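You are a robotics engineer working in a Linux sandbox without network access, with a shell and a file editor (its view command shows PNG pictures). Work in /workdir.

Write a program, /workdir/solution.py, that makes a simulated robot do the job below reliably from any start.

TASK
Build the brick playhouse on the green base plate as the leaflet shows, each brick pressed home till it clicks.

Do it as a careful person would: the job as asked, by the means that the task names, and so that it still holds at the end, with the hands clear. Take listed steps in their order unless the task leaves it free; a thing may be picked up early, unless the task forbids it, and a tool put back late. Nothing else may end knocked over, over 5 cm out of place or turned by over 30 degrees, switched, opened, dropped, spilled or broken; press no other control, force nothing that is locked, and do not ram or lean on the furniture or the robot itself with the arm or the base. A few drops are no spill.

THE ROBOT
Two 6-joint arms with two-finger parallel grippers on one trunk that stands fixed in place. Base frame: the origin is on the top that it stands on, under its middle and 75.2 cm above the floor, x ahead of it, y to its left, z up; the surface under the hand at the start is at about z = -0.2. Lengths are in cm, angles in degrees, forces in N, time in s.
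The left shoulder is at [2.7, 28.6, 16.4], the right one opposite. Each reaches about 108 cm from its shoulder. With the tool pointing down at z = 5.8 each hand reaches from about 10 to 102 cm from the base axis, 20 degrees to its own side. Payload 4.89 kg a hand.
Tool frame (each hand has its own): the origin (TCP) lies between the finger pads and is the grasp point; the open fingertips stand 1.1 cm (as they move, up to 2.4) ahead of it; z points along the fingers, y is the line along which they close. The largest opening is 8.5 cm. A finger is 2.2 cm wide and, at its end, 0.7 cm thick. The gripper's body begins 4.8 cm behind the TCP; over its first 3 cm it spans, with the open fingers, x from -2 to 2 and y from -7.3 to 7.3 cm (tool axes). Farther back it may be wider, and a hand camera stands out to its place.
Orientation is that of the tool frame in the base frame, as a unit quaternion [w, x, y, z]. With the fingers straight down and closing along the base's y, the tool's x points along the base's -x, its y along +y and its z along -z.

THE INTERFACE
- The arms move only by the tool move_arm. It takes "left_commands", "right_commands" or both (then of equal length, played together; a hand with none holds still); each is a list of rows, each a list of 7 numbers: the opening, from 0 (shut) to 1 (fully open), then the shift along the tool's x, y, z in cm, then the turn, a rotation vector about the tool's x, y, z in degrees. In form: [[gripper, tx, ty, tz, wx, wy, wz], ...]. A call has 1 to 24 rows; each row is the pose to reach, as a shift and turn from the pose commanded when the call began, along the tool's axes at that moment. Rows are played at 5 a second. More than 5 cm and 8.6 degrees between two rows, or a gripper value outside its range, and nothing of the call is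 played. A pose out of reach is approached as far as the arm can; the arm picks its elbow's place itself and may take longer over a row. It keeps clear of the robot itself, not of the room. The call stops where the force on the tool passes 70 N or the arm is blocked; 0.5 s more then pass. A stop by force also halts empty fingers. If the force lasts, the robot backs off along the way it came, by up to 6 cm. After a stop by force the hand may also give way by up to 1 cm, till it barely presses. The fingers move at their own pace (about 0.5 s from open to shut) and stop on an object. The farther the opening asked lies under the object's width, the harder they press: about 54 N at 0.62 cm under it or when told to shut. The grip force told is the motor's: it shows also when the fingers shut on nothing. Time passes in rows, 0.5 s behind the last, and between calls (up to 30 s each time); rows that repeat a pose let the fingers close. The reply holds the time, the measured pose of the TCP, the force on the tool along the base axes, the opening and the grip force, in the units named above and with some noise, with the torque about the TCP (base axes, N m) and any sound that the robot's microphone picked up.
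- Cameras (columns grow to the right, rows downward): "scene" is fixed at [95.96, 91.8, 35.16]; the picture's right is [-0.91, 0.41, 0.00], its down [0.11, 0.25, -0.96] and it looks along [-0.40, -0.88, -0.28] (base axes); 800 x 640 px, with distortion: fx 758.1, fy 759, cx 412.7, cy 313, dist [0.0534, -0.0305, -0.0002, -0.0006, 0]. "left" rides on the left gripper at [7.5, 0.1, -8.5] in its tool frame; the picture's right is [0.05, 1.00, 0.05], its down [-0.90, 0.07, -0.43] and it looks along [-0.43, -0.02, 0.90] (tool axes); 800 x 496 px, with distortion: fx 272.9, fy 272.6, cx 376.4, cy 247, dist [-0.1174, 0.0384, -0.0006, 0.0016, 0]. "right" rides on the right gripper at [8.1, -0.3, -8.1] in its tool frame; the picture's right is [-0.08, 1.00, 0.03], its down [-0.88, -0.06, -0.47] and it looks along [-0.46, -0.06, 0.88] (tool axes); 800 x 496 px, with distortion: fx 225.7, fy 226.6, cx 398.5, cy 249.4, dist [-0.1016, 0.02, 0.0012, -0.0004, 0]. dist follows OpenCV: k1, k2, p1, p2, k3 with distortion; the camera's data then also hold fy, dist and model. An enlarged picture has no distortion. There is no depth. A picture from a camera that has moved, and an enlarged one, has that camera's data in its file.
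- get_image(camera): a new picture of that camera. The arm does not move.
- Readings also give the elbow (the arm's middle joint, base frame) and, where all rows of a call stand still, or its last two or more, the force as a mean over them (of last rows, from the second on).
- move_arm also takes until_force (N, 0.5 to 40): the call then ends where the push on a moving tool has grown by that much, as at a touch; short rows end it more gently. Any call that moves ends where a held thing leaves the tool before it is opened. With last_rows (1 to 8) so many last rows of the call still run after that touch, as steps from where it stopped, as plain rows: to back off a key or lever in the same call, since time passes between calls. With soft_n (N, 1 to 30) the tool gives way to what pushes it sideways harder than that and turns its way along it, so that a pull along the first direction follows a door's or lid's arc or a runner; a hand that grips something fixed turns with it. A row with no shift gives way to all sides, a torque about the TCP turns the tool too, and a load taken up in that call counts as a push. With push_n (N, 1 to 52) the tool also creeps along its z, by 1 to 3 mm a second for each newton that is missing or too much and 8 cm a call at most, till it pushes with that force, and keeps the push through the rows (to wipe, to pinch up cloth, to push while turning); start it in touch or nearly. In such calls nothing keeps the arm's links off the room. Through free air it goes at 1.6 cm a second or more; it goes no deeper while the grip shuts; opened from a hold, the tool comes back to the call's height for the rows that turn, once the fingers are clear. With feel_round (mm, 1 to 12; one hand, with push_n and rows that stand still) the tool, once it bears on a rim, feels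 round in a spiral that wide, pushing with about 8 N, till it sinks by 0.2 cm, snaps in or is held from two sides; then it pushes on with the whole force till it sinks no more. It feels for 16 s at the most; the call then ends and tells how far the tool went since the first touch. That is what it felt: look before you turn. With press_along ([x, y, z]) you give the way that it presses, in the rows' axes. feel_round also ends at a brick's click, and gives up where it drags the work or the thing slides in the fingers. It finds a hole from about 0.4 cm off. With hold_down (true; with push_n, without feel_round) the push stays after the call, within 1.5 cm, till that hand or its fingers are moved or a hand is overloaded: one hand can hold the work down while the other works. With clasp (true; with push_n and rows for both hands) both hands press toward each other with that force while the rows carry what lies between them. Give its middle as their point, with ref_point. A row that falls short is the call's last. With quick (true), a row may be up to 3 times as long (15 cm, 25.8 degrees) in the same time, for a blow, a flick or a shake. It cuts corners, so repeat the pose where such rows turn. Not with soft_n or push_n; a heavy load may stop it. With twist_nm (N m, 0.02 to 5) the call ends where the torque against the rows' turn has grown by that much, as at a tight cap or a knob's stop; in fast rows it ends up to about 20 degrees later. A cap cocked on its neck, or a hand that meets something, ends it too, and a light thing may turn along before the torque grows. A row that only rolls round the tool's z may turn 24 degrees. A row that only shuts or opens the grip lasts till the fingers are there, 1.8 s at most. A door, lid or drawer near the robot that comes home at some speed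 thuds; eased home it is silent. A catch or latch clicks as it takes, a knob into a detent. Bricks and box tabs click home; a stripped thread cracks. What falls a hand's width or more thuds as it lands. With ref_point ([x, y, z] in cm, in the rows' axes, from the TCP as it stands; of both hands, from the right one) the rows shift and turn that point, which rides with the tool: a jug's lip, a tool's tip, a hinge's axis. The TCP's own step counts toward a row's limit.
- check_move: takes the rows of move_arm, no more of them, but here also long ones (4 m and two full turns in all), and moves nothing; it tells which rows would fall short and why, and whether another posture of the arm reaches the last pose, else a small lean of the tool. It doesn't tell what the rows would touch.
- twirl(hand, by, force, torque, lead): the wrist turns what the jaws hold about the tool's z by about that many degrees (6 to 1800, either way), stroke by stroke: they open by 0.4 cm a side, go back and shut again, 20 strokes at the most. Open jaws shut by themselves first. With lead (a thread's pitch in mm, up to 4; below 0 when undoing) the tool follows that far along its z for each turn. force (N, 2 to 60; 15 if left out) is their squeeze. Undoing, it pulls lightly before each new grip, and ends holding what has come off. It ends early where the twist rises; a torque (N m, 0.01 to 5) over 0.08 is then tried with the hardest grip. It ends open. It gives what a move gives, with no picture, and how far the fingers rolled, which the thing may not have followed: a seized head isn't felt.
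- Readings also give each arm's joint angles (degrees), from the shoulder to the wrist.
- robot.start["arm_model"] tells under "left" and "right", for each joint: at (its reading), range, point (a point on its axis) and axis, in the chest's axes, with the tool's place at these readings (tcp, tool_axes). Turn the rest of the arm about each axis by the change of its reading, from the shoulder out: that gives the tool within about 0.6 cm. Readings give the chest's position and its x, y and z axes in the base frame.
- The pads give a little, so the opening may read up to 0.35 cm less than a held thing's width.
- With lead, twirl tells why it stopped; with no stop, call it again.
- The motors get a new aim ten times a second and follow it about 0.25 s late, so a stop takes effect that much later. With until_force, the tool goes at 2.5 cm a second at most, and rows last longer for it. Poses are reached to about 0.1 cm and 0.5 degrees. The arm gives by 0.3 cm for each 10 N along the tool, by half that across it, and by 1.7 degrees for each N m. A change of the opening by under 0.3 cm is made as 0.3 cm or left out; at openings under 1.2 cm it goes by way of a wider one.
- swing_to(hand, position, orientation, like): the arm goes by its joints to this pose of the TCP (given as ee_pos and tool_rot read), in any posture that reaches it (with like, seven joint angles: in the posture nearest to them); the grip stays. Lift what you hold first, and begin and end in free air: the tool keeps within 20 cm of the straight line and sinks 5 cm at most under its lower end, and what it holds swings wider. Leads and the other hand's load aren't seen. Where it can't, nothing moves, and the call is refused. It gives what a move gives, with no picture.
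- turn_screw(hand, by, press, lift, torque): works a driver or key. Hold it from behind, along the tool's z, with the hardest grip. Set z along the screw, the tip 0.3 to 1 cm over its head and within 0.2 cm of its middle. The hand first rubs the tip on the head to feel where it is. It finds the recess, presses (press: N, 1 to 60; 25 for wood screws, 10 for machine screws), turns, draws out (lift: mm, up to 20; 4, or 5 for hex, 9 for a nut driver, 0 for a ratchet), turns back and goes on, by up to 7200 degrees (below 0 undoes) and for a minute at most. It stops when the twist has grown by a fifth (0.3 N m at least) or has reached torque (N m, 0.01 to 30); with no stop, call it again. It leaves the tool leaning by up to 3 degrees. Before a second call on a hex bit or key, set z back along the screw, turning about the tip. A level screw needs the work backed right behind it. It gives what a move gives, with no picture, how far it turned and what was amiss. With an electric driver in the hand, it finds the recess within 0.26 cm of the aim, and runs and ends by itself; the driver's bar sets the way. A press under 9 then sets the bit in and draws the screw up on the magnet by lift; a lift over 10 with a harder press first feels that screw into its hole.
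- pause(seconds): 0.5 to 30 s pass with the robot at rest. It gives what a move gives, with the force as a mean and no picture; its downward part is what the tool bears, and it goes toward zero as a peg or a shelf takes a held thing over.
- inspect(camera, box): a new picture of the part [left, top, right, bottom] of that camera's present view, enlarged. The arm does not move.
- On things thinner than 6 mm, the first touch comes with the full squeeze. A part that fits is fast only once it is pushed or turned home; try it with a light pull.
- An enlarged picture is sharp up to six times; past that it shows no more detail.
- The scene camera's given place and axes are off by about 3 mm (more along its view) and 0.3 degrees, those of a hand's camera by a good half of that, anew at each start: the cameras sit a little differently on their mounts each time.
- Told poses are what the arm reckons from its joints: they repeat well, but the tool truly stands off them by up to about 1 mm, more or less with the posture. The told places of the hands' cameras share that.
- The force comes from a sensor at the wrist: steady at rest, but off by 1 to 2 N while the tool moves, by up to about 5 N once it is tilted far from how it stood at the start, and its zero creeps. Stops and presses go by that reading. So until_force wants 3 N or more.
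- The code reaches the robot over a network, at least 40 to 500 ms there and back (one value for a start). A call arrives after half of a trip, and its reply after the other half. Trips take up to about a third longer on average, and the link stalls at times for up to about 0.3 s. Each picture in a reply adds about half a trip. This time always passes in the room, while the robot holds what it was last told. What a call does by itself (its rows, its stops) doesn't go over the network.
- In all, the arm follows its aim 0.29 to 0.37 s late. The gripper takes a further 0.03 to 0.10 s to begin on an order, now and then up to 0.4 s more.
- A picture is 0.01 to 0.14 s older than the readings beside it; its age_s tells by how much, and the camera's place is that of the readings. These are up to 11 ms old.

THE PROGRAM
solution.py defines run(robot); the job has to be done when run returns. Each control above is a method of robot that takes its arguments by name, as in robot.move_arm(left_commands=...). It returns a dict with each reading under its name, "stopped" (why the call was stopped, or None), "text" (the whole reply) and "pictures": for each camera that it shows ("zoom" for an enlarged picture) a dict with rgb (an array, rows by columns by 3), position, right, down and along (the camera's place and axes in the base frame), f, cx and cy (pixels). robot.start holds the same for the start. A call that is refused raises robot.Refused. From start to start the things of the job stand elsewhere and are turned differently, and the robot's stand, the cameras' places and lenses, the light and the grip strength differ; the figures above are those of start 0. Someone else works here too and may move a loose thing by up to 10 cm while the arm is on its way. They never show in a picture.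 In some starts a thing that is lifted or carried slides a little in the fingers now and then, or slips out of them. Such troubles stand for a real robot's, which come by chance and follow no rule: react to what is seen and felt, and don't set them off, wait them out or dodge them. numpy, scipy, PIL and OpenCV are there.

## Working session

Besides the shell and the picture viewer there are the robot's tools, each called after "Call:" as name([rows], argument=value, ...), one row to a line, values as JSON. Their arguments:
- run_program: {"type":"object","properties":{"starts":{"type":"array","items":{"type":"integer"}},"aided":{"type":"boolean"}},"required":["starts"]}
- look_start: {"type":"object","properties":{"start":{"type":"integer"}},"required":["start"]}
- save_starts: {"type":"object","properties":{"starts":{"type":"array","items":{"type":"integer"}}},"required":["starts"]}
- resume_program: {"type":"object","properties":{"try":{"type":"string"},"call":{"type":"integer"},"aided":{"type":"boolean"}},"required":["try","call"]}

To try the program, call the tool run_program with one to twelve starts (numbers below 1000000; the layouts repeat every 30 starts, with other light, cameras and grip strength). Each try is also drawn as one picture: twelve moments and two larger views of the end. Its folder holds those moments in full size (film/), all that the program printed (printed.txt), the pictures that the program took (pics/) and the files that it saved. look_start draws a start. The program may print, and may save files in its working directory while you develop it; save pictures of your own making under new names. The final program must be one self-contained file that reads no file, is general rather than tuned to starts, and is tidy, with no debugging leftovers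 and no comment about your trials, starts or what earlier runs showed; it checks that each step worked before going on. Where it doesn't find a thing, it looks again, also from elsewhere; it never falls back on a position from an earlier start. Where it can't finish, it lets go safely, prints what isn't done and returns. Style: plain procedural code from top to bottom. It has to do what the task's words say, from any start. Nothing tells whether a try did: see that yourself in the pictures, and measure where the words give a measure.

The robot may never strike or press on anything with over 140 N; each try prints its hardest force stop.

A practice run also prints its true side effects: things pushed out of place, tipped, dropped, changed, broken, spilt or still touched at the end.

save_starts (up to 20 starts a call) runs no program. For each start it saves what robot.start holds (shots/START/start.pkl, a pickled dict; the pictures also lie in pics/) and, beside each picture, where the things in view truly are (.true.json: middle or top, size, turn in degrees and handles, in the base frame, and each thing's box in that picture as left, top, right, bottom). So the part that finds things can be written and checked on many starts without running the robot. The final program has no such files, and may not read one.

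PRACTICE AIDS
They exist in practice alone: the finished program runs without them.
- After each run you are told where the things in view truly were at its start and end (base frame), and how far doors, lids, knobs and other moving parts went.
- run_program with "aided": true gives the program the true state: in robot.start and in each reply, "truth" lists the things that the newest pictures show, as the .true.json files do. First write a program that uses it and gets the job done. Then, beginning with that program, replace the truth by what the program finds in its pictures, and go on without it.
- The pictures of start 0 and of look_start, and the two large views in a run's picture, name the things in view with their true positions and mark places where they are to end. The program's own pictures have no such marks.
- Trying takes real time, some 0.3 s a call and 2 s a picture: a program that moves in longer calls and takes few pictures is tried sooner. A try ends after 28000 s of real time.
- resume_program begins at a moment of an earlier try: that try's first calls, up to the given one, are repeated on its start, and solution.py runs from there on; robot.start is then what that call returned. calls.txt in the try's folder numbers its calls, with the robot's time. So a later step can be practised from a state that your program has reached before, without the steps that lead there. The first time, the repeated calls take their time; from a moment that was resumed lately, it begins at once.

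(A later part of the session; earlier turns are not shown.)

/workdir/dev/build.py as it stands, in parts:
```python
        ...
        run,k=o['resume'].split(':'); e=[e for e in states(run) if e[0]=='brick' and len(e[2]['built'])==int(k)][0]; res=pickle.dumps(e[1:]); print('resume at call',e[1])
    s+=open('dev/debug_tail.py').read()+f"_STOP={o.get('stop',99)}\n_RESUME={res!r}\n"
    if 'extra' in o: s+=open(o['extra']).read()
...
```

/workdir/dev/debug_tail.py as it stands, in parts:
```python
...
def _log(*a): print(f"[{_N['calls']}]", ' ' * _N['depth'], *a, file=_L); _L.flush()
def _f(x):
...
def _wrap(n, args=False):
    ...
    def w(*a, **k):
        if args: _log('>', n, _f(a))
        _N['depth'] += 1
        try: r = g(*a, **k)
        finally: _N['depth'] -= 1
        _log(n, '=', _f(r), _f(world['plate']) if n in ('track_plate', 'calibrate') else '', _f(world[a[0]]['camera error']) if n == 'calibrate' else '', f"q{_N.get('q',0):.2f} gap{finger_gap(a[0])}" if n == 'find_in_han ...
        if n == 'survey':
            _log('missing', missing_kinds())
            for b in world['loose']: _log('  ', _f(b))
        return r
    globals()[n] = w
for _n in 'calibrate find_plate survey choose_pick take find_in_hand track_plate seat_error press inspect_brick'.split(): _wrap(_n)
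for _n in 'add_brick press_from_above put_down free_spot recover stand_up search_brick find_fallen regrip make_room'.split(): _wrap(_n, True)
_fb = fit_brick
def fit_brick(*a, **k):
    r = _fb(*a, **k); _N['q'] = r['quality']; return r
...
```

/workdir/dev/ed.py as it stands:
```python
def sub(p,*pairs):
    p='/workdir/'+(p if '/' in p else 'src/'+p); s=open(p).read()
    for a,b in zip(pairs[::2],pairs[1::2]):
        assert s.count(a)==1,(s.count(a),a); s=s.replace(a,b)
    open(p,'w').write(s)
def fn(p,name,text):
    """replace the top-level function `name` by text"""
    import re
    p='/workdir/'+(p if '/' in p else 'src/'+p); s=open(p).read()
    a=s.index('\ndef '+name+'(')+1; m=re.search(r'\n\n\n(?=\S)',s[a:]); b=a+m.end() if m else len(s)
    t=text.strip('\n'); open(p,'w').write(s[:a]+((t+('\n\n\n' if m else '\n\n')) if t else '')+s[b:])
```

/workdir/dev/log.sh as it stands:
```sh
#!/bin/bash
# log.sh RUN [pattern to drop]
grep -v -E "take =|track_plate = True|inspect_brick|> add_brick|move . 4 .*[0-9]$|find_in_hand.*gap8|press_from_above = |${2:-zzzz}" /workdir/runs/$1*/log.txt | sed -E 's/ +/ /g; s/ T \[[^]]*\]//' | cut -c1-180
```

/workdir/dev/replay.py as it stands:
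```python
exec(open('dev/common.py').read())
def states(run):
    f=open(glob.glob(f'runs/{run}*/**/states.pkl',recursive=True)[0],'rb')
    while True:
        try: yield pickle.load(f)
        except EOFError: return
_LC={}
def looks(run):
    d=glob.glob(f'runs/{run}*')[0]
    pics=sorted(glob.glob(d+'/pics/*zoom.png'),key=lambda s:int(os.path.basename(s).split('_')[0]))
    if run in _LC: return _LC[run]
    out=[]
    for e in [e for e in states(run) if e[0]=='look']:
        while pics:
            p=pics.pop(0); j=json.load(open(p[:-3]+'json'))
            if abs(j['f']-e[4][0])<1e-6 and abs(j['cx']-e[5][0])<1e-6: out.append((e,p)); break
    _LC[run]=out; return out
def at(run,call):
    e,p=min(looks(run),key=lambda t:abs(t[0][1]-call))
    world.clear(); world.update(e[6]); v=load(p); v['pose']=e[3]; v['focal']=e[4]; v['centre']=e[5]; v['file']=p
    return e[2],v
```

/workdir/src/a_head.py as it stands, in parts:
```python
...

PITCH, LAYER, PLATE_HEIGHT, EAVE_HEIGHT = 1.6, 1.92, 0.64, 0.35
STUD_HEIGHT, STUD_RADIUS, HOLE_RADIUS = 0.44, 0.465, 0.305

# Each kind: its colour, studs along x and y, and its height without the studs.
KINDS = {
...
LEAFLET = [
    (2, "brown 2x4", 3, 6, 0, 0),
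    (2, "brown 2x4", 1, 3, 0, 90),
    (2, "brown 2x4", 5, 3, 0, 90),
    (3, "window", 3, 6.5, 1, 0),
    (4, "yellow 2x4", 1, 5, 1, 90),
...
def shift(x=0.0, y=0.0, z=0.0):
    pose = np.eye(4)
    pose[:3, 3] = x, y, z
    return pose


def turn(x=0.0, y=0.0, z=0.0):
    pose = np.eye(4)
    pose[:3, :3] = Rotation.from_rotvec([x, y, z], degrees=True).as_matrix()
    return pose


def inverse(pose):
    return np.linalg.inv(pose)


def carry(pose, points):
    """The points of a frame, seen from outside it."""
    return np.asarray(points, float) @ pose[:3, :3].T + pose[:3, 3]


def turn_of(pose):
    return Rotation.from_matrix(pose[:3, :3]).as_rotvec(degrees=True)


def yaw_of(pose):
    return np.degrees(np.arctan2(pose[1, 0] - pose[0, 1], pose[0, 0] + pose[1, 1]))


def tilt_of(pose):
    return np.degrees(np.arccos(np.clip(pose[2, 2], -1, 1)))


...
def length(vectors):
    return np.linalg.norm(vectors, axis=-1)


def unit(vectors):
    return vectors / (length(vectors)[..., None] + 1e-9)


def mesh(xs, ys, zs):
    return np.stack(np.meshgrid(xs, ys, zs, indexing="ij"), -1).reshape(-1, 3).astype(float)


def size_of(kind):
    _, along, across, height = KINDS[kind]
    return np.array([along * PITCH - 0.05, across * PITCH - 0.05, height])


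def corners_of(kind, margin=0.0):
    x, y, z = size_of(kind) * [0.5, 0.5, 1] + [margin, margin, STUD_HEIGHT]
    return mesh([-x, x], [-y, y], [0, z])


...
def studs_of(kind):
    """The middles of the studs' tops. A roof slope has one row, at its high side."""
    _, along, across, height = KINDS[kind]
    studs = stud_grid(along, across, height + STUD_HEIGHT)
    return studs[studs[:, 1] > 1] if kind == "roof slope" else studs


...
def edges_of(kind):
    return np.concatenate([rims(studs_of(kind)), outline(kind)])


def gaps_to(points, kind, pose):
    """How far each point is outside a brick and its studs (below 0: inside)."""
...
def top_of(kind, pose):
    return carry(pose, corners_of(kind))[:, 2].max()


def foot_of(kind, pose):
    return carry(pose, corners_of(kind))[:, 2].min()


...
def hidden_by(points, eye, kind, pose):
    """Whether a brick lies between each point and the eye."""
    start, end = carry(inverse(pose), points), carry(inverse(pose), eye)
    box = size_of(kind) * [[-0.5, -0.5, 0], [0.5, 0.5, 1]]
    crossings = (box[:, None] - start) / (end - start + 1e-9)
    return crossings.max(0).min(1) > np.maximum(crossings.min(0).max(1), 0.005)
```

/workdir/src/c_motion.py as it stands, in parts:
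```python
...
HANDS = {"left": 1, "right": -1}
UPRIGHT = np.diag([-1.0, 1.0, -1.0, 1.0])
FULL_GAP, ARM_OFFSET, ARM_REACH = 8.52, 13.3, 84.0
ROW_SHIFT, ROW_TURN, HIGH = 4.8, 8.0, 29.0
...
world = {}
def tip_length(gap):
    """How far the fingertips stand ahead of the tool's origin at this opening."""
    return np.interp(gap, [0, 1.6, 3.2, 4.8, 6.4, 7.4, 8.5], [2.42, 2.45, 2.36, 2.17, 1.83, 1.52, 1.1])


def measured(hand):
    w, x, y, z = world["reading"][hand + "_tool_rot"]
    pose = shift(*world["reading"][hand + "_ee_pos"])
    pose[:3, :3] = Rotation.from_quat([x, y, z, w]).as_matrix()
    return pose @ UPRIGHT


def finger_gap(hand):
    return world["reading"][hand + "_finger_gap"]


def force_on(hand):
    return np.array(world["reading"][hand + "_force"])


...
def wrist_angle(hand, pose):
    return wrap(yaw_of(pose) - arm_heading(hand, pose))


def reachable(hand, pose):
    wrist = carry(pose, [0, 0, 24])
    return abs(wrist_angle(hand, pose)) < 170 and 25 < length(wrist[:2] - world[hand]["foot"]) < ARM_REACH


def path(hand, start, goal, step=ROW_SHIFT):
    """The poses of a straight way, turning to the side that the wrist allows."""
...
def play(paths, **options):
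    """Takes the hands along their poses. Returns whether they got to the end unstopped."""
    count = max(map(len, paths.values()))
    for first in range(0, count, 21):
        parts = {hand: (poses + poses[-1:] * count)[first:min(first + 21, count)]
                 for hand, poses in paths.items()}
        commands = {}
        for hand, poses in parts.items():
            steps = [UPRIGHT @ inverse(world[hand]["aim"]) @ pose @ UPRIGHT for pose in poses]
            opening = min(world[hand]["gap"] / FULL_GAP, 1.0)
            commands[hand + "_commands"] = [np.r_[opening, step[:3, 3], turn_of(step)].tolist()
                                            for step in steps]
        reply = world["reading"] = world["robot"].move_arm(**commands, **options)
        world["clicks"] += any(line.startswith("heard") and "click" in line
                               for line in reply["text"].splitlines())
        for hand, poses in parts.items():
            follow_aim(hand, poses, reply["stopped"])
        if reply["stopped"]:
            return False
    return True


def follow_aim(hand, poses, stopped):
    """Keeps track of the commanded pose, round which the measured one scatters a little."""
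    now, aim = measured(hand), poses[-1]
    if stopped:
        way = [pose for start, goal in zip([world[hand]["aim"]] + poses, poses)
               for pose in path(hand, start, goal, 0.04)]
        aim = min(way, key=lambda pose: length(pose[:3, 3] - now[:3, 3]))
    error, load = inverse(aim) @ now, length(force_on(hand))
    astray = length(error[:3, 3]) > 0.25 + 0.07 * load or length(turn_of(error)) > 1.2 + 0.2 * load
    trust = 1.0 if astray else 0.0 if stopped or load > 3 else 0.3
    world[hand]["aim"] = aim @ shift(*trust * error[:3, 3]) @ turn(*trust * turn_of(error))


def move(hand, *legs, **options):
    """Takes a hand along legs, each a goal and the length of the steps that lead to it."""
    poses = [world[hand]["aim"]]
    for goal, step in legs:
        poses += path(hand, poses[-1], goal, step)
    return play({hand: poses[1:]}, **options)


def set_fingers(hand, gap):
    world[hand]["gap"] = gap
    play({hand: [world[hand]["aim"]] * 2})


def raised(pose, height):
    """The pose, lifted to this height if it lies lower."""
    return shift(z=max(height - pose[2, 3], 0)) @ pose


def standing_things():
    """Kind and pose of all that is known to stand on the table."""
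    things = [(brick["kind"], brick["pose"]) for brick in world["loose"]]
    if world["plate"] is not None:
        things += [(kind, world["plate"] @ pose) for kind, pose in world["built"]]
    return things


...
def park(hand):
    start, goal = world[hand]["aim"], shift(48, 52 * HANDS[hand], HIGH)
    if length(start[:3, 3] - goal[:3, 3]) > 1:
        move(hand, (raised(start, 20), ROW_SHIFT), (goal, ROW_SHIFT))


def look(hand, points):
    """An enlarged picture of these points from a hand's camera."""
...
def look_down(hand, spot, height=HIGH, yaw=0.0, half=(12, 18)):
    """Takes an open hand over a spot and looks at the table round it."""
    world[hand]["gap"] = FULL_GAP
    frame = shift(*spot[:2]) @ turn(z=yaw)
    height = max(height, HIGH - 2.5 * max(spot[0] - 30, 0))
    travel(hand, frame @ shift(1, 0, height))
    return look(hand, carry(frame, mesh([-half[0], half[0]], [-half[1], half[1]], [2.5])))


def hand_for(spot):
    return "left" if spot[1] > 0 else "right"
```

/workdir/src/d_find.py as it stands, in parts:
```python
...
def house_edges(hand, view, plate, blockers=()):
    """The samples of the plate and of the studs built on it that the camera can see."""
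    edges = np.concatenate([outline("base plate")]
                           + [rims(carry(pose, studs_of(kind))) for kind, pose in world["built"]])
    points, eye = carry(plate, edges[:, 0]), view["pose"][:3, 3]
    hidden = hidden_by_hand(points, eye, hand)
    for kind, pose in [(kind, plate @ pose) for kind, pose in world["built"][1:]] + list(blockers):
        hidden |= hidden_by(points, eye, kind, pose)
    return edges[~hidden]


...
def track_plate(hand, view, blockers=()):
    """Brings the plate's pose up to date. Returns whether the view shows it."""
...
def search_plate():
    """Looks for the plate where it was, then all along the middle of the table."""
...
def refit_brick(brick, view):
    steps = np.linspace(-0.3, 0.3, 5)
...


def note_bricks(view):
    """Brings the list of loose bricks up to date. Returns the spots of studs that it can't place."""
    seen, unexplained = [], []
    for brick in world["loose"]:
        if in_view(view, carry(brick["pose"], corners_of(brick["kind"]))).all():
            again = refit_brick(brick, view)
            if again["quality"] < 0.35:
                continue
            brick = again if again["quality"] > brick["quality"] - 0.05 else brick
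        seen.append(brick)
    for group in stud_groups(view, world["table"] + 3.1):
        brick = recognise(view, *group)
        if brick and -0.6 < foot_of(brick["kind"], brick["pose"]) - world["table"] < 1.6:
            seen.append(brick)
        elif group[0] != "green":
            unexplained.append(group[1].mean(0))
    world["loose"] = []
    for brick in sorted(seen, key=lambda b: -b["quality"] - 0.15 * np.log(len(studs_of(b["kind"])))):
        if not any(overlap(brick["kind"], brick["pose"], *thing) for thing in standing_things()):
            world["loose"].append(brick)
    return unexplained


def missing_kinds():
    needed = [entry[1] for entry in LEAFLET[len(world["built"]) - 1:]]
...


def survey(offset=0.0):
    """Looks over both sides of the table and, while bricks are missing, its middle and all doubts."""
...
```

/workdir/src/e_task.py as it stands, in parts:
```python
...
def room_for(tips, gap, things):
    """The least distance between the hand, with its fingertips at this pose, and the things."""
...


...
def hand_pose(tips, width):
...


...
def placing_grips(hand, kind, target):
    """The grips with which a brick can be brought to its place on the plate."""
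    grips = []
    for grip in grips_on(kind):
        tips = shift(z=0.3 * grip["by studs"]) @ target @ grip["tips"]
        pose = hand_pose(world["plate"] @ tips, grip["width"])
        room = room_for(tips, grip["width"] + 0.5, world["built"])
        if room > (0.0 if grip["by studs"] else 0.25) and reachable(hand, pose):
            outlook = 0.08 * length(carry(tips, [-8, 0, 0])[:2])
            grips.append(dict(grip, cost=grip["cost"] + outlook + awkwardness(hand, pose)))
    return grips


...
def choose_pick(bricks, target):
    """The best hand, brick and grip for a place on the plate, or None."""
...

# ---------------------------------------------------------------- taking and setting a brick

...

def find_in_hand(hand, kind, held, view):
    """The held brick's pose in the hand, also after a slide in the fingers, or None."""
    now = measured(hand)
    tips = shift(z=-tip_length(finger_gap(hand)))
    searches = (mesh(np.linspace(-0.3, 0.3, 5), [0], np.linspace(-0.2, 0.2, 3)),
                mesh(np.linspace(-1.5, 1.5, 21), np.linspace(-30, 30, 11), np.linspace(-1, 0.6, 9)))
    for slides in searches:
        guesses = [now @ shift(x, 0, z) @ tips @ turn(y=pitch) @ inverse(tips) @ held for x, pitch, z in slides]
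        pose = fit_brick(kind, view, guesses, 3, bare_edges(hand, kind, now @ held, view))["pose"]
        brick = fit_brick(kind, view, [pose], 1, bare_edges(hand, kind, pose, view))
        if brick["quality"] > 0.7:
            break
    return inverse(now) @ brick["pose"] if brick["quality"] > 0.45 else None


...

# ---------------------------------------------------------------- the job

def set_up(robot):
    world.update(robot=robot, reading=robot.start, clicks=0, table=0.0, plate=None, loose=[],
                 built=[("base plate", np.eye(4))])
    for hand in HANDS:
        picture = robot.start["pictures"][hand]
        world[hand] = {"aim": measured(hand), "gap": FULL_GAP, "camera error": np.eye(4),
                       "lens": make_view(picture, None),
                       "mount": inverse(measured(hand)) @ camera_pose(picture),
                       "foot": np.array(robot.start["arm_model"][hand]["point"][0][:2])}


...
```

```bash
cd /workdir && python3 - <<'E'
exec(open('/workdir/dev/ed.py').read())
sub('a_head.py','along * PITCH - 0.05, across * PITCH - 0.05','along * PITCH - 0.04, across * PITCH - 0.04','0.64, 0.35','0.64, 0.71')
sub('c_motion.py','FULL_GAP, ARM_OFFSET, ARM_REACH = 8.52, 13.3, 84.0','FULL_GAP, HAND_LENGTH = 8.52, 24.2\nSHOULDER_HEIGHT, ARM_LENGTH, ARM_OFFSET, WRIST_LENGTH = 16.4, 80.0, 13.3, 10.0')
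fn('c_motion.py','reachable','''
def reachable(hand, pose):
    x, y, z = carry(pose, [0, 0, HAND_LENGTH]) - [*world[hand]["foot"], SHOULDER_HEIGHT]
    out = np.sqrt(max(x * x + y * y - ARM_OFFSET ** 2, 0)) - WRIST_LENGTH
    return abs(wrist_angle(hand, pose)) < 170 and out > 11 and np.hypot(out, z) < ARM_LENGTH
''')
fn('c_motion.py','follow_aim','''
def follow_aim(hand, poses, stopped):
    """Keeps track of the commanded pose, round which the measured one scatters a little."""
    now, aim = measured(hand), poses[-1]
    if stopped:
        way = [pose for start, goal in zip([world[hand]["aim"]] + poses, poses)
               for pose in path(hand, start, goal, 0.04)]
        aim = min(way, key=lambda pose: length(pose[:3, 3] - now[:3, 3]))
    error, load = inverse(aim) @ now, length(force_on(hand))
    if length(error[:3, 3]) > 0.3 + 0.07 * load or length(turn_of(error)) > 1.2 + 0.2 * load:
        aim = now
    elif load < 6:
        aim = aim @ shift(*error[:3, 3] * [0.6, 0.6, 0.3 * (load < 2)]) @ turn(*0.4 * turn_of(error))
    world[hand]["aim"] = aim
''')
fn('c_motion.py','travel','''
def travel(hand, goal):
    """Takes a hand to a pose, with its fingers and its load clear of all that stands on the way."""
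    other, = set(HANDS) - {hand}
    park(other)
    start, load = world[hand]["aim"], world[hand]["load"]
    way = np.linspace(start[:2, 3], goal[:2, 3], 20)
    tops = [top_of(*thing) for thing in standing_things() if length(way - thing[1][:2, 3]).min() < 14]
    hanging = 2.5 if load is None else max(pose[2, 3] - foot_of(load["kind"], pose @ load["held"])
                                           for pose in (start, goal))
    height = max(tops + [world["table"] + 3.2]) + 1.8 + hanging
    poses = [raised(start, height), raised(goal, height), goal]
    legs = [(pose, ROW_SHIFT if load is None else 3.0)
            for pose, last in zip(poses, [start] + poses) if not np.allclose(pose, last)]
    return not legs or move(hand, *legs)
''')
sub('c_motion.py','''    """Takes an open hand over a spot and looks at the table round it."""
    world[hand]["gap"] = FULL_GAP
''','''    """Takes a hand over a spot and looks at the table round it."""
    if world[hand]["load"] is None:
        world[hand]["gap"] = FULL_GAP
''','''    return "left" if spot[1] > 0 else "right"
''','''    """The hand that is at work with a brick, or else the one on the spot's side."""
    return max(HANDS, key=lambda hand: (world[hand]["load"] is not None, HANDS[hand] * spot[1]))
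''')
sub('d_find.py','''    for kind, pose in [(kind, plate @ pose) for kind, pose in world["built"][1:]] + list(blockers):
''','''    blockers, load = list(blockers), world[hand]["load"]
    if load is not None:
        blockers.append((load["kind"], measured(hand) @ load["held"]))
    for kind, pose in [(kind, plate @ pose) for kind, pose in world["built"][1:]] + blockers:
''','''        if brick and -0.6 < foot_of(brick["kind"], brick["pose"]) - world["table"] < 1.6:
''','''        if brick and is_supported(brick):
''','''def note_bricks(''','''def is_supported(brick):
    """Whether a brick lies at a height where the table, a board or the house can bear it."""
    kind, pose = brick["kind"], brick["pose"]
    beneath = [top_of(*thing) for thing in standing_things()
               if gaps_to(carry(pose, studs_of(kind) * [1, 1, 0]), *thing).min() < 1]
    return world["table"] - 0.6 < foot_of(kind, pose) < max(beneath + [world["table"] + 1]) + 0.6


def note_bricks(''')
s=open('/workdir/src/e_task.py').read()
a=s.index('# ---------------------------------------------------------------- taking and setting'); b=s.index('# ---------------------------------------------------------------- the job')
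head,tail=s[:a],s[b:]
open('/workdir/src/e_task.py','w').write(head.rstrip('\n')+'\n\n')
open('/workdir/src/h_job.py','w').write('\n'+tail)
open('/workdir/src/f_set.py','w').write('''
# ---------------------------------------------------------------- taking and laying down

def holds(hand):
    load = world[hand]["load"]
    return load is not None and abs(finger_gap(hand) - load["width"]) < 0.35


def let_go(hand):
    """Opens the fingers a little and draws them straight back."""
    world[hand]["load"] = None
    set_fingers(hand, finger_gap(hand) + 0.6)
    move(hand, (world[hand]["aim"] @ shift(z=1.5), 0.8), (world[hand]["aim"] @ shift(z=4.5), 3.1))


def take(pick):
    """Grips a loose brick and lifts it. Returns whether the hand holds it."""
    hand, brick, kind = pick["hand"], pick["brick"], pick["brick"]["kind"]
    grip = hand_pose(turn(z=pick["spin"]) @ pick["tips"], pick["width"])
    world[hand]["gap"] = FULL_GAP
    travel(hand, brick["pose"] @ grip @ shift(z=4))
    again = refit_brick(brick, look(hand, carry(brick["pose"], corners_of(kind, 1.5))))
    if again["quality"] < 0.45:
        return False
    pose = again["pose"] @ grip
    world[hand]["gap"] = pick["gap"]
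    depth = top_of(kind, inverse(pick["tips"]))
    move(hand, (pose @ shift(z=depth + 0.6), 0.8))
    if not move(hand, (pose, 0.15), until_force=4):
        if length(measured(hand)[:3, 3] - pose[:3, 3]) > 0.3 * depth:
            move(hand, (pose @ shift(z=5), 2))
            return False
    set_fingers(hand, 0.0)
    world[hand]["load"] = {"kind": kind, "width": pick["width"], "by studs": pick["by studs"],
                           "held": inverse(hand_pose(pick["tips"], pick["width"])),
                           "origin": again["pose"] @ turn(z=pick["spin"])}
    if not holds(hand):
        let_go(hand)
        return False
    world["loose"] = [other for other in world["loose"] if other is not brick]
    move(hand, (shift(z=2) @ world[hand]["aim"], 0.7))
    return True


def lay_down(hand, pose):
    """Lays the held brick down at this pose and looks for it there, or where it fell on the way."""
    load = world[hand]["load"]
    goal = pose @ inverse(load["held"])
    if finger_gap(hand) > 0.4:
        travel(hand, shift(z=3) @ goal)
    if finger_gap(hand) > 0.4:
        move(hand, (shift(z=-1) @ goal, 0.15), until_force=4)
    spot = measured(hand)[:3, 3]
    let_go(hand)
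    find_again(hand, load["kind"], spot)


def find_again(hand, kind, spot):
    """Looks round a spot, from several sides, while a brick of this kind is missing."""
    for step in [(2, 0, 0), (10, 0, 0), (2, 12 * HANDS[hand], 0), (-6, 0, 0)]:
        if kind in missing_kinds():
            note_bricks(look_down(hand, spot + step, 26))


# ---------------------------------------------------------------- setting a brick

def bare_edges(hand, kind, pose, view):
    """The samples of a brick that neither the house hides nor the soft pads bulge over."""
    edges = edges_of(kind)
    points = carry(pose, edges[:, 0])
    x, y, z = carry(inverse(measured(hand)), points).T
    hidden = (abs(x) < 1.3) & (abs(abs(y) - finger_gap(hand) / 2) < 0.1) & (z > -tip_length(0))
    for other, place in world["built"][1:]:
        hidden |= hidden_by(points, view["pose"][:3, 3], other, world["plate"] @ place)
    return edges[~hidden]


def find_under_hand(hand, kind, guess, view):
    """The pose of the brick in or under the fingers, also after a slide, or None."""
    tips = measured(hand) @ shift(z=-tip_length(finger_gap(hand)))
    searches = (mesh(np.linspace(-0.3, 0.3, 5), [0], np.linspace(-0.2, 0.2, 3)),
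                mesh(np.linspace(-1.5, 1.5, 21), np.linspace(-30, 30, 11), np.linspace(-1, 0.6, 9)))
    for slides in searches:
        guesses = [tips @ shift(x, 0, z) @ turn(y=pitch) @ inverse(tips) @ guess for x, pitch, z in slides]
        pose = fit_brick(kind, view, guesses, 3, bare_edges(hand, kind, guess, view))["pose"]
        brick = fit_brick(kind, view, [pose], 1, bare_edges(hand, kind, pose, view))
        if brick["quality"] > 0.7:
            break
    return brick["pose"] if brick["quality"] > 0.5 else None


def look_at_work(hand, kind, pose, target):
    """One picture of both a brick and the plate round its place."""
    studs = studs_of("base plate")
    near = studs[length(studs[:, :2] - target[:2, 3]) < 8 + target[2, 3]]
    return look(hand, np.r_[carry(pose, corners_of(kind, 1.5)), carry(world["plate"], near)])


def check_load(hand, target):
    """Measures the held brick and the plate anew. Returns whether the brick can still be set."""
    if not holds(hand):
        return False
    load = world[hand]["load"]
    view = look_at_work(hand, load["kind"], measured(hand) @ load["held"], target)
    pose = find_under_hand(hand, load["kind"], measured(hand) @ load["held"], view)
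    if pose is None:
        return False
    load["held"] = inverse(measured(hand)) @ pose
    if not track_plate(hand, view) and not search_plate():
        return False
    grip = shift(z=0.35 * load["by studs"]) @ target @ inverse(load["held"])
    room = room_for(grip @ shift(z=-tip_length(load["width"])), load["width"], world["built"])
    return holds(hand) and room > -0.1 and tilt_of(grip) < 15 and reachable(hand, world["plate"] @ grip)


def way_in(kind, target):
    """The shift that keeps a sinking brick off its neighbours, and the height that clears them."""
    x, y, _ = size_of(kind) / 2
    body = carry(target, mesh(np.linspace(-x, x, 13), np.linspace(-y, y, 9), [1.0]))
    near = [thing for thing in world["built"] if gaps_to(body, *thing).min() < 0.3]
    steps = sorted(mesh([-0.25, 0, 0.25], [-0.25, 0, 0.25], [0]), key=length)
    aside = max(steps, key=lambda step: all(gaps_to(body + step, *thing).min() > 0.2 for thing in near))
    return aside, max([top_of(*thing) - target[2, 3] for thing in near] + [1.0]) + 1.0


def seat_error(kind, target, pose):
    """How far a brick's underside is beside its place, and how high over it on average and at most."""
    misses = carry(inverse(world["plate"]) @ pose - target, corners_of(kind)[::2])
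    return length(misses[:, :2].mean(0)), misses[:, 2].mean(), misses[:, 2].max()


def settled(hand, pose, height):
    """A brick's pose, moved along the camera's line of sight to its known height over the plate."""
    sight = carry(pose, [0, 0, LAYER]) - (measured(hand) @ world[hand]["mount"])[:3, 3]
    return shift(*sight * (height - (inverse(world["plate"]) @ pose)[2, 3]) / sight[2]) @ pose


def lower_onto_studs(hand, target):
    """Brings the held brick down squarely onto its studs. Returns whether it rests there."""
    load = world[hand]["load"]
    kind = load["kind"]
    aside, clear = way_in(kind, target)
    over_all = max(top_of(*thing) for thing in world["built"]) + 1 - target[2, 3]

    def over(height, step=(0, 0)):
        return world["plate"] @ shift(*step[:2], height) @ target @ inverse(load["held"])

    for attempt in range(10):
        beside, height, _ = seat_error(kind, target, measured(hand) @ load["held"])
        if beside > 1.5:
            travel(hand, over(max(over_all, clear), aside))
        elif height > clear + 1:
            move(hand, (over(height, aside), 1), (over(clear, aside), 0.5), until_force=5)
        else:
            legs = [(over(1.0), 0.3)]
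            if height > 1.1 or beside > 0.5:
                legs = [(raised(world[hand]["aim"], over(clear)[2, 3] - 0.3), 0.5),
                        (over(clear - 0.3, aside), 0.4), (over(1.1, aside), 0.4)]
            move(hand, *legs, (over(0.8), 0.15), (over(0.15), 0.12), until_force=5)
        if not check_load(hand, target):
            return False
        if abs(seat_error(kind, target, measured(hand) @ load["held"])[1] - ON_STUDS) < 0.25:
            pose = settled(hand, measured(hand) @ load["held"], target[2, 3] + ON_STUDS)
            load["held"] = inverse(measured(hand)) @ pose
            if seat_error(kind, target, pose)[0] < 0.045 + 0.007 * attempt:
                return True
    return False


def press(hand):
    """Presses down, harder step by step and yielding sideways, till a click is heard; then eases off."""
    start, clicks, zero = world[hand]["aim"], world["clicks"], force_on(hand)
    first, offset = measured(hand), np.zeros(3)
    inward = unit(world[hand]["foot"] - first[:2, 3])
    for _ in range(12):
        push, sunk = force_on(hand) - zero, first[2, 3] - measured(hand)[2, 3]
        if push[2] > (20 if world["clicks"] > clicks else 50) or sunk > 0.55:
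            break
        offset += [*(0.012 * push[:2] + 0.04 * inward), -0.3]
        if not move(hand, (shift(*offset) @ start, 0.16)):
            break
    move(hand, (shift(z=measured(hand)[2, 3] - start[2, 3]) @ start, 0.5))
    return world["clicks"] > clicks


def press_from_above(hand, kind, target):
    """Presses a brick that sits on its studs home with the shut fingertips."""
    spot = carry(world["plate"] @ target, studs_of(kind).mean(0))
    pose = hand_pose(shift(*spot) @ turn(z=yaw_of(world[hand]["aim"])), 0)
    world[hand]["gap"] = 0.0
    move(hand, (shift(z=3) @ pose, 1), (shift(z=1) @ pose, 1))
    move(hand, (shift(z=-0.3) @ pose, 0.12), until_force=5)
    press(hand)
    move(hand, (shift(z=4) @ pose, 2))


def inspect_brick(hand, kind, target):
    """Looks at a brick that has been set. Returns its pose, or None if it isn't at its place."""
    set_fingers(hand, FULL_GAP)
    view = look_at_work(hand, kind, world["plate"] @ target, target)
    if not track_plate(hand, view, [(kind, world["plate"] @ target)]):
        return None
    return find_under_hand(hand, kind, world["plate"] @ target, view)


def set_brick(hand, target):
    """Presses the held brick home at its place, or leaves it loose again. Returns whether it sits."""
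    load, clicks = world[hand]["load"], world["clicks"]
    kind = load["kind"]
    if not holds(hand) or not lower_onto_studs(hand, target):
        lay_down(hand, load["origin"])
        return False
    if not load["by studs"]:
        press(hand)
    let_go(hand)
    for attempt in range(4):
        pose = inspect_brick(hand, kind, target)
        if pose is None:
            break
        beside, height, highest = seat_error(kind, target, pose)
        if beside < 0.25 and highest < 0.15 and (world["clicks"] > clicks or attempt == 3):
            return True
        if beside > 0.25 or attempt == 3:
            break
        press_from_above(hand, kind, target)
    find_again(hand, kind, measured(hand)[:3, 3])
    return False


def add_brick(kind, target):
    """Fetches one brick and presses it home. Returns whether it sits."""
    for attempt in range(8):
        pick = choose_pick([brick for brick in world["loose"] if brick["kind"] == kind], target)
        if pick is None:
            survey(3.0 * (-1) ** attempt)
            continue
        hand, spot = pick["hand"], pick["brick"]["pose"][:3, 3]
        yaw = yaw_of(pick["brick"]["pose"] @ turn(z=pick["spin"]) @ pick["tips"])
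        note_bricks(look_down(hand, spot + carry(turn(z=yaw), [2, 0, 0]), 20, yaw, (10, 11)))
        pick = choose_pick([brick for brick in world["loose"]
                            if brick["kind"] == kind and length(brick["pose"][:3, 3] - spot) < 3], target)
        if pick is None:
            find_again(hand, kind, spot)
        elif take(pick) and set_brick(pick["hand"], target):
            return True
    return False

''')
sub('a_head.py','STUD_HEIGHT, STUD_RADIUS, HOLE_RADIUS = 0.44, 0.465, 0.305\n','STUD_HEIGHT, STUD_RADIUS, HOLE_RADIUS = 0.44, 0.465, 0.305\nON_STUDS = 0.38  # how high over its seat a brick rests before it is pressed\n')
sub('h_job.py','"gap": FULL_GAP, "camera','"gap": FULL_GAP, "load": None, "camera')
sub('dev/debug_tail.py',"if n == 'find_in_hand' else '')","+ (_f(inverse(measured(a[0])) @ r) if r is not None else '') if n == 'find_under_hand' else '')","_log(n, '=', _f(r),","_log(n, '=', _f(r) if n != 'find_under_hand' or r is None else '',",'take find_in_hand','take find_under_hand','put_down free_spot','lay_down find_again tip_over')
sub('dev/log.sh','take =|','take = True|','find_in_hand','find_under_hand')
E
python3 dev/build.py; python3 - <<'E'
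exec(open('/workdir/dev/replay.py').read())
hand,v=at('014_start1',307)
for h in HANDS: world[h]['load']=None
world['built']=world['built'][:1]
for _, kind, column, row, layer, spin in LEAFLET:
    target = shift((column - 6) * PITCH, (row - 4) * PITCH, PLATE_HEIGHT + layer * LAYER) @ turn(z=spin)
    g=placing_grips('right',kind,target); print(kind,column,row,sorted({(round(float(x['width']),1),*x['tips'][:2,3].round(1).tolist()) for x in g}))
    world['built'].append((kind,target))
E
```

```text
brown 2x4 3 6 [(2.5, -1.6, 0.0), (2.5, 0.0, 0.0), (2.5, 1.6, 0.0), (3.2, -1.6, 0.0), (3.2, -1.2, 0.0), (3.2, -0.8, 0.0), (3.2, -0.4, 0.0), (3.2, -0.0, 0.0), (3.2, 0.4, 0.0), (3.2, 0.8, 0.0), (3.2, 1.2, 0.0), (3.2, 1.6, 0.0), (6.4, 0.0, -0.3), (6.4, 0.0, 0.0), (6.4, 0.0, 0.3)]
brown 2x4 1 3 [(2.5, -1.6, 0.0), (2.5, 0.0, 0.0), (2.5, 1.6, 0.0), (3.2, -1.6, 0.0), (3.2, -1.2, 0.0), (3.2, -0.8, 0.0), (3.2, -0.4, 0.0), (3.2, -0.0, 0.0), (3.2, 0.4, 0.0), (3.2, 0.8, 0.0), (3.2, 1.2, 0.0), (3.2, 1.6, 0.0)]
brown 2x4 5 3 [(2.5, -1.6, 0.0), (2.5, 0.0, 0.0), (2.5, 1.6, 0.0), (3.2, -1.6, 0.0), (3.2, -1.2, 0.0), (3.2, -0.8, 0.0), (3.2, -0.4, 0.0), (3.2, -0.0, 0.0), (3.2, 0.4, 0.0), (3.2, 0.8, 0.0), (3.2, 1.2, 0.0), (3.2, 1.6, 0.0)]
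window 3 6.5 [(1.6, -0.4, 0.0), (1.6, -0.0, 0.0), (1.6, 0.4, 0.0), (3.2, 0.0, -0.3), (3.2, 0.0, 0.0), (3.2, 0.0, 0.3)]
yellow 2x4 1 5 [(2.5, -1.6, 0.0), (2.5, 0.0, 0.0), (3.2, -1.6, 0.0), (3.2, -1.2, 0.0), (3.2, -0.8, 0.0), (3.2, -0.4, 0.0), (3.2, -0.0, 0.0), (6.4, 0.0, 0.0), (6.4, 0.0, 0.3)]
yellow 2x4 5 5 [(2.5, -1.6, 0.0), (2.5, 0.0, 0.0), (3.2, -1.6, 0.0), (3.2, -1.2, 0.0), (3.2, -0.8, 0.0), (3.2, -0.4, 0.0), (3.2, -0.0, 0.0), (6.4, 0.0, -0.3), (6.4, 0.0, 0.0), (6.4, 0.0, 0.3)]
yellow 2x2 1 2 [(2.5, 0.0, 0.0), (3.2, 0.0, -0.3), (3.2, 0.0, 0.0)]
yellow 2x2 5 2 [(2.5, 0.0, 0.0), (3.2, 0.0, -0.3), (3.2, 0.0, 0.0)]
yellow 2x4 1 5 [(2.5, -1.6, 0.0), (2.5, 0.0, 0.0), (2.5, 1.6, 0.0), (3.2, -1.6, 0.0), (3.2, -1.2, 0.0), (3.2, -0.8, 0.0), (3.2, -0.4, 0.0), (3.2, -0.0, 0.0), (6.4, 0.0, 0.0), (6.4, 0.0, 0.3)]
yellow 2x4 5 5 [(2.5, -1.6, 0.0), (2.5, 0.0, 0.0), (2.5, 1.6, 0.0), (3.2, -1.6, 0.0), (3.2, -1.2, 0.0), (3.2, -0.8, 0.0), (3.2, -0.4, 0.0), (3.2, -0.0, 0.0), (6.4, 0.0, -0.3), (6.4, 0.0, 0.0), (6.4, 0.0, 0.3)]
yellow 2x6 3 2 [(2.5, -3.2, 0.0), (2.5, -1.6, 0.0), (2.5, 0.0, 0.0), (2.5, 1.6, 0.0), (2.5, 3.2, 0.0), (3.2, -0.0, 0.0)]
roof slope 1.5 5.5 [(0.9, -0.8, 1.6), (0.9, 0.8, 1.6), (4.8, 0.0, 0.3), (4.8, 0.0, 0.6), (4.8, 0.0, 0.9)]
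roof slope 4.5 5.5 [(0.9, -0.8, 1.6), (0.9, 0.8, 1.6), (4.8, 0.0, 0.3), (4.8, 0.0, 0.6), (4.8, 0.0, 0.9)]
roof slope 1.5 2.5 [(0.9, -0.8, 1.6), (0.9, 0.8, 1.6)]
roof slope 4.5 2.5 [(0.9, -0.8, 1.6), (0.9, 0.8, 1.6)]
grey 2x2 3 6 [(2.5, 0.0, 0.0), (3.2, -0.4, 0.0), (3.2, 0.0, -0.3), (3.2, -0.0, 0.0), (3.2, 0.0, 0.3), (3.2, 0.4, 0.0)]
blue 2x2 11 2 [(2.5, 0.0, 0.0), (3.2, -0.4, 0.0), (3.2, 0.0, -0.3), (3.2, -0.0, 0.0), (3.2, 0.0, 0.3), (3.2, 0.4, 0.0)]
blue 2x2 11 6 [(2.5, 0.0, 0.0), (3.2, -0.4, 0.0), (3.2, 0.0, -0.3), (3.2, -0.0, 0.0), (3.2, 0.0, 0.3), (3.2, 0.4, 0.0)]
light blue 2x6 11 4 [(2.5, -3.2, 0.0), (2.5, -1.6, 0.0), (2.5, 0.0, 0.0), (2.5, 1.6, 0.0), (2.5, 3.2, 0.0), (3.2, -1.6, 0.0), (3.2, -1.2, 0.0), (3.2, -0.8, 0.0), (3.2, -0.4, 0.0), (3.2, -0.0, 0.0), (3.2, 0.4, 0.0), (3.2, 0.8, 0.0), (3.2, 1.2, 0.0), (3.2, 1.6, 0.0)]
```

Call:
run_program(starts=[5,7,8,34])

```text
start 5: the program ran to its end; ended at 932 s after 691 calls; force stops 0; side effects: none; picture: runs/015_start5/film.png
truly, at the start (base frame, cm): green base plate middle [54.7, -1.7, 0.2], turned -8.0 degrees; brown two-by-four brick middle [42.5, -21.6, 1.6], turned -168.0 degrees; brown two-by-four brick middle [36.5, -27.5, 1.6], turned -63.0 degrees; brown two-by-four brick middle [65.8, 30.6, 1.6], turned 45.0 degrees; white one-by-two window frame middle [64.4, -37.6, 2.6], turned 144.0 degrees; yellow two-by-four brick middle [59.5, 27.1, 1.6], turned -103.0 degrees; yellow two-by-four brick middle [45.8, -37.8, 1.6], turned 1.0 degrees; yellow two-by-two brick middle [33.6, -20.1, 1.6], turned -24.0 degrees; yellow two-by-two brick middle [57.3, 42.4, 0.8], turned -120.0 degrees; yellow two-by-four brick middle [46.6, 29.6, 1.6], turned 52.0 degrees; yellow two-by-four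 brick middle [53.0, 18.7, 1.6], turned -136.0 degrees; yellow two-by-six brick middle [42.5, 40.2, 1.6], turned -64.0 degrees; red three-by-three sloped brick middle [50.2, -22.1, 1.6], turned -13.0 degrees; red three-by-three sloped brick middle [55.5, -43.3, 1.6], turned 145.0 degrees; red three-by-three sloped brick middle [35.7, -42.3, 1.6], turned 161.0 degrees; red three-by-three sloped brick middle [60.3, -24.9, 1.6], turned -81.0 degrees
truly, at the end (base frame, cm): green base plate middle [54.7, -1.7, 0.2], turned -8.0 degrees; brown two-by-four brick middle [56.5, -0.4, 1.5], turned -98.0 degrees; brown two-by-four brick middle [36.5, -32.8, 1.6], turned -62.0 degrees; brown two-by-four brick middle [59.0, -5.6, 1.5], turned -8.0 degrees; white one-by-two window frame middle [58.9, -6.4, 4.4], turned -8.0 degrees; yellow two-by-four brick middle [62.4, -4.4, 3.4], turned -98.0 degrees; yellow two-by-four brick middle [62.8, -1.2, 1.5], turned 82.0 degrees; yellow two-by-two brick middle [33.6, -20.1, 1.6], turned -24.0 degrees; yellow two-by-two brick middle [63.0, 0.4, 3.4], turned -8.0 degrees; yellow two-by-four brick middle [46.6, 29.6, 1.6], turned 52.0 degrees; yellow two-by-four brick middle [56.0, -3.5, 3.4], turned 82.0 degrees; yellow two-by-six brick middle [42.5, 40.2, 1.6], turned -64.0 degrees; red three-by-three sloped brick middle [50.2, -22.1, 1.6], turned -13.0 degrees; red three-by-three sloped brick middle [55.5, -43.3, 1.6], turned 145.0 degrees; red three-by-three sloped brick middle [35.7, -42.3, 1.6], turned 161.0 degrees; red three-by-three sloped brick middle [60.3, -24.9, 1.6], turned -81.0 degrees
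Not done: the yellow 2x2 of step 4.
Not done: the yellow 2x4 of step 5.
Not done: the yellow 2x4 of step 5.
Not done: the yellow 2x6 of step 6.
Not done: the roof slope of step 7.
Not done: the roof slope of step 7.
Not done: the roof slope of step 8.
Not done: the roof slope of step 8.
Not done: the grey 2x2 of step 8.
Not done: the blue 2x2 of step 9.
Not done: the blue 2x2 of step 9.
Not done: the light blue 2x6 of step 10.
built 7 real 1124

start 7: the program ran to its end; ended at 1247 s after 723 calls; force stops 0; side effects: none; picture: runs/015_start7/film.png
truly, at the start (base frame, cm): green base plate middle [54.9, 4.2, 0.1], turned 112.0 degrees; brown two-by-four brick middle [59.3, 51.9, 1.6], turned 54.0 degrees; brown two-by-four brick middle [39.3, -17.2, 1.6], turned -101.0 degrees; brown two-by-four brick middle [48.9, -15.0, 1.6], turned -16.0 degrees; white one-by-two window frame middle [64.4, -36.5, 2.5], turned 136.0 degrees; yellow two-by-four brick middle [50.0, 52.2, 1.6], turned -167.0 degrees; yellow two-by-four brick middle [43.9, -30.2, 1.6], turned -176.0 degrees; yellow two-by-two brick middle [43.7, -25.4, 1.6], turned -76.0 degrees; yellow two-by-two brick middle [52.3, 31.2, 1.6], turned 172.0 degrees; yellow two-by-four brick middle [47.5, 39.1, 1.6], turned 85.0 degrees; yellow two-by-four brick middle [63.5, 29.4, 1.6], turned 29.0 degrees; yellow two-by-six brick middle [41.2, 53.2, 1.6], turned 115.0 degrees; red three-by-three sloped brick middle [60.4, -14.8, 1.6], turned 17.0 degrees; red three-by-three sloped brick middle [62.2, -29.3, 1.6], turned 147.0 degrees; red three-by-three sloped brick middle [34.8, -31.2, 1.6], turned 46.0 degrees; red three-by-three sloped brick middle [54.0, -25.1, 1.6], turned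 118.0 degrees
truly, at the end (base frame, cm): green base plate middle [54.8, 4.4, 0.1], turned 112.0 degrees; brown two-by-four brick middle [53.6, -1.3, 1.4], turned -68.0 degrees; brown two-by-four brick middle [59.3, -2.4, 1.4], turned -158.0 degrees; brown two-by-four brick middle [56.9, 3.5, 1.4], turned 22.0 degrees; white one-by-two window frame middle [52.9, -1.6, 4.3], turned 112.0 degrees; yellow two-by-four brick middle [53.9, 2.3, 3.3], turned 22.0 degrees; yellow two-by-four brick middle [53.9, 2.3, 5.2], turned -158.0 degrees; yellow two-by-two brick middle [58.4, 4.1, 3.3], turned 22.0 degrees; yellow two-by-two brick middle [60.8, -1.8, 3.3], turned -158.0 degrees; yellow two-by-four brick middle [56.3, -3.6, 5.2], turned 22.0 degrees; yellow two-by-four brick middle [56.3, -3.6, 3.3], turned 22.0 degrees; yellow two-by-six brick middle [59.6, 1.1, 5.2], turned -68.0 degrees; red three-by-three sloped brick middle [55.3, -3.2, 7.2], turned -68.0 degrees; red three-by-three sloped brick middle [59.7, -1.3, 7.4], turned -68.0 degrees; red three-by-three sloped brick middle [34.8, -31.2, 1.6], turned 46.0 degrees; red three-by-three sloped brick middle [53.5, 1.3, 7.2], turned 112.0 degrees
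Not done: the roof slope of step 8.
Not done: the roof slope of step 8.
Not done: the grey 2x2 of step 8.
Not done: the blue 2x2 of step 9.
Not done: the blue 2x2 of step 9.
Not done: the light blue 2x6 of step 10.
built 13 real 1528

start 8: the program ran to its end; ended at 983 s after 582 calls; force stops 3, the hardest at 86 N; side effects: none; picture: runs/015_start8/film.png
truly, at the start (base frame, cm): green base plate middle [49.8, 4.1, -0.4], turned -89.0 degrees; brown two-by-four brick middle [66.2, -36.3, 0.7], turned 97.0 degrees; brown two-by-four brick middle [48.9, -10.8, 1.1], turned 39.0 degrees; brown two-by-four brick middle [46.9, -18.3, 1.1], turned 166.0 degrees; white one-by-two window frame middle [61.3, -33.1, 2.0], turned -29.0 degrees; yellow two-by-four brick middle [45.5, 53.5, 0.7], turned 7.0 degrees; yellow two-by-four brick middle [60.7, 52.9, 1.1], turned 86.0 degrees; yellow two-by-two brick middle [42.2, 30.5, 1.1], turned -96.0 degrees; yellow two-by-two brick middle [46.7, 41.0, 1.1], turned 159.0 degrees; yellow two-by-four brick middle [59.9, 45.6, 1.1], turned 176.0 degrees; yellow two-by-four brick middle [59.6, 30.5, 1.1], turned -102.0 degrees; yellow two-by-six brick middle [49.7, 31.6, 1.1], turned -93.0 degrees; red three-by-three sloped brick middle [66.7, -14.1, 1.1], turned -170.0 degrees; red three-by-three sloped brick middle [60.0, -27.3, 1.1], turned -78.0 degrees; red three-by-three sloped brick middle [52.6, -27.4, 1.1], turned -56.0 degrees; red three-by-three sloped brick middle [60.3, -18.4, 1.1], turned -36.0 degrees
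truly, at the end (base frame, cm): green base plate middle [45.0, -19.0, 0.4], turned -98.0 degrees; brown two-by-four brick middle [41.2, -23.4, 1.7], turned 82.0 degrees; brown two-by-four brick middle [46.4, -20.8, 1.7], turned -8.0 degrees; brown two-by-four brick middle [45.5, -27.2, 1.7], turned 172.0 degrees; white one-by-two window frame middle [40.4, -23.2, 4.6], turned 82.0 degrees; yellow two-by-four brick middle [42.3, -26.7, 5.5], turned 172.0 degrees; yellow two-by-four brick middle [42.3, -26.7, 3.6], turned -8.0 degrees; yellow two-by-two brick middle [47.1, -27.4, 3.6], turned -8.0 degrees; yellow two-by-two brick middle [48.0, -21.1, 3.6], turned 82.0 degrees; yellow two-by-four brick middle [43.2, -20.4, 3.6], turned 172.0 degrees; yellow two-by-four brick middle [43.2, -20.4, 5.5], turned 172.0 degrees; yellow two-by-six brick middle [47.5, -24.2, 5.5], turned -98.0 degrees; red three-by-three sloped brick middle [66.7, -14.1, 1.1], turned -170.0 degrees; red three-by-three sloped brick middle [66.3, -29.7, 1.1], turned -60.0 degrees; red three-by-three sloped brick middle [47.7, -40.8, 1.3], turned -174.0 degrees; red three-by-three sloped brick middle [41.7, -25.8, 7.6], turned -98.0 degrees
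Not done: the roof slope of step 7.
Not done: the roof slope of step 7.
Not done: the roof slope of step 8.
Not done: the roof slope of step 8.
Not done: the grey 2x2 of step 8.
Not done: the blue 2x2 of step 9.
Not done: the blue 2x2 of step 9.
Not done: the light blue 2x6 of step 10.
built 11 real 1335

start 34: the program ran to its end; ended at 740 s after 534 calls; force stops 0; side effects: none; picture: runs/015_start34/film.png
truly, at the start (base frame, cm): green base plate middle [59.9, -15.6, 0.3], turned 12.0 degrees; brown two-by-four brick middle [64.2, 12.3, 1.7], turned 20.0 degrees; brown two-by-four brick middle [45.2, -29.0, 1.7], turned -84.0 degrees; brown two-by-four brick middle [56.5, 26.2, 1.7], turned -172.0 degrees; white one-by-two window frame middle [65.0, -48.3, 2.7], turned 136.0 degrees; yellow two-by-four brick middle [43.1, 10.5, 1.7], turned -39.0 degrees; yellow two-by-four brick middle [40.6, 30.3, 1.7], turned 103.0 degrees; yellow two-by-two brick middle [39.0, -29.6, 1.7], turned -152.0 degrees; yellow two-by-two brick middle [70.2, 17.3, 1.7], turned -165.0 degrees; yellow two-by-four brick middle [48.3, -39.9, 1.7], turned -46.0 degrees; yellow two-by-four brick middle [51.5, -48.8, 1.7], turned 88.0 degrees; yellow two-by-six brick middle [52.5, 16.1, 1.7], turned -85.0 degrees; red three-by-three sloped brick middle [64.5, -30.9, 1.7], turned -172.0 degrees; red three-by-three sloped brick middle [57.9, -52.3, 1.7], turned -8.0 degrees; red three-by-three sloped brick middle [38.9, -51.6, 1.7], turned -142.0 degrees; red three-by-three sloped brick middle [57.3, -30.6, 1.7], turned 36.0 degrees
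truly, at the end (base frame, cm): green base plate middle [59.9, -15.6, 0.3], turned 14.0 degrees; brown two-by-four brick middle [64.2, 12.3, 1.7], turned 20.0 degrees; brown two-by-four brick middle [61.0, -13.7, 1.6], turned 104.0 degrees; brown two-by-four brick middle [65.3, -17.6, 1.6], turned -166.0 degrees; white one-by-two window frame middle [65.5, -18.4, 4.5], turned 14.0 degrees; yellow two-by-four brick middle [43.1, 10.5, 1.7], turned -39.0 degrees; yellow two-by-four brick middle [61.8, -16.8, 3.5], turned 104.0 degrees; yellow two-by-two brick middle [66.9, -10.6, 3.5], turned 14.0 degrees; yellow two-by-two brick middle [60.7, -12.1, 3.5], turned 14.0 degrees; yellow two-by-four brick middle [68.0, -15.3, 3.5], turned -76.0 degrees; yellow two-by-four brick middle [67.3, -12.2, 1.6], turned -76.0 degrees; yellow two-by-six brick middle [52.5, 16.1, 1.7], turned -85.0 degrees; red three-by-three sloped brick middle [64.5, -30.9, 1.7], turned -172.0 degrees; red three-by-three sloped brick middle [57.9, -52.3, 1.7], turned -8.0 degrees; red three-by-three sloped brick middle [38.9, -51.6, 1.7], turned -142.0 degrees; red three-by-three sloped brick middle [57.3, -30.6, 1.7], turned 36.0 degrees
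Not done: the yellow 2x4 of step 5.
Not done: the yellow 2x4 of step 5.
Not done: the yellow 2x6 of step 6.
Not done: the roof slope of step 7.
Not done: the roof slope of step 7.
Not done: the roof slope of step 8.
Not done: the roof slope of step 8.
Not done: the grey 2x2 of step 8.
Not done: the blue 2x2 of step 9.
Not done: the blue 2x2 of step 9.
Not done: the light blue 2x6 of step 10.
built 8 real 877
```

```bash
cd /workdir; cat > dev/sum.py <<'E'
"""sum.py RUN: one line per brick with the odd events"""
import sys,glob,re
for f in sorted(glob.glob(f'/workdir/runs/{sys.argv[1]}*/log.txt'),key=lambda s:int(re.search(r'start(\d+)',s)[1])):
    t=open(f).read(); parts=re.split(r'(?=\[\d+\] +=== brick)',t); out=[]
    for p in parts:
        m=re.match(r'\[(\d+)\] +=== brick (\d+)',p); ev=[]
        n=len(re.findall(r'move . 5 .*gap (?!0\.0)',p))
        for pat,name in (('heard:[^\n]*pop','POP'),('heard:[^\n]*thud','THUD'),('left the tool','SLIP'),('> press_from_above','top'),('press = False','noclick'),('take = False','TAKEFAIL'),('> lay_down','LAY'),('> find_again','find'),('track_plate = False','NOPLATE'),('survey =','survey'),('calibrate = False','CALFAIL'),('find_under_hand = None','NOBRICK'),('Traceback','CRASH'),('> tip_over','TIP'),('> shift_brick','RELAY'),('add_brick = False','FAILED'),('blocked','BLOCKED'),('short','SHORT')):
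            c=len(re.findall(pat,p))
            if c and not (name=='survey' and not m and c==1): ev.append(name+(f'x{c}' if c>1 else ''))
        if n>3: ev.append(f'low{n}')
        if ev: out.append((f'b{m[2]}@{m[1]}' if m else 'prep')+':'+','.join(ev))
    F=max([float(x) for x in re.findall(r'F \[[^,]*,[^,]*, ([-\d.]+)\]',t)]+[0])
    print(f.split('/')[-2],'ok',t.count('add_brick = True'),'clicks',len(re.findall('heard:[^\n]*click',t)),'Fmax',F,' '.join(out))
E
python3 dev/sum.py 015
```

```text
015_start5 ok 7 clicks 7 Fmax 28.6 b2@86:TAKEFAIL,find b6@184:surveyx4 b8@382:surveyx8,FAILED
015_start7 ok 13 clicks 12 Fmax 56.2 b6@167:TAKEFAIL,find b13@343:topx3,noclickx4 b14@411:topx3,noclickx3,find,surveyx7,FAILED
015_start8 ok 11 clicks 13 Fmax 67.4 b4@116:POP,top,noclick b12@315:POP,SLIP,topx3,noclickx3,TAKEFAILx2,LAYx4,findx6,NOPLATE,FAILED,low30
015_start34 ok 8 clicks 8 Fmax 29.7 b9@255:surveyx8,FAILED
```

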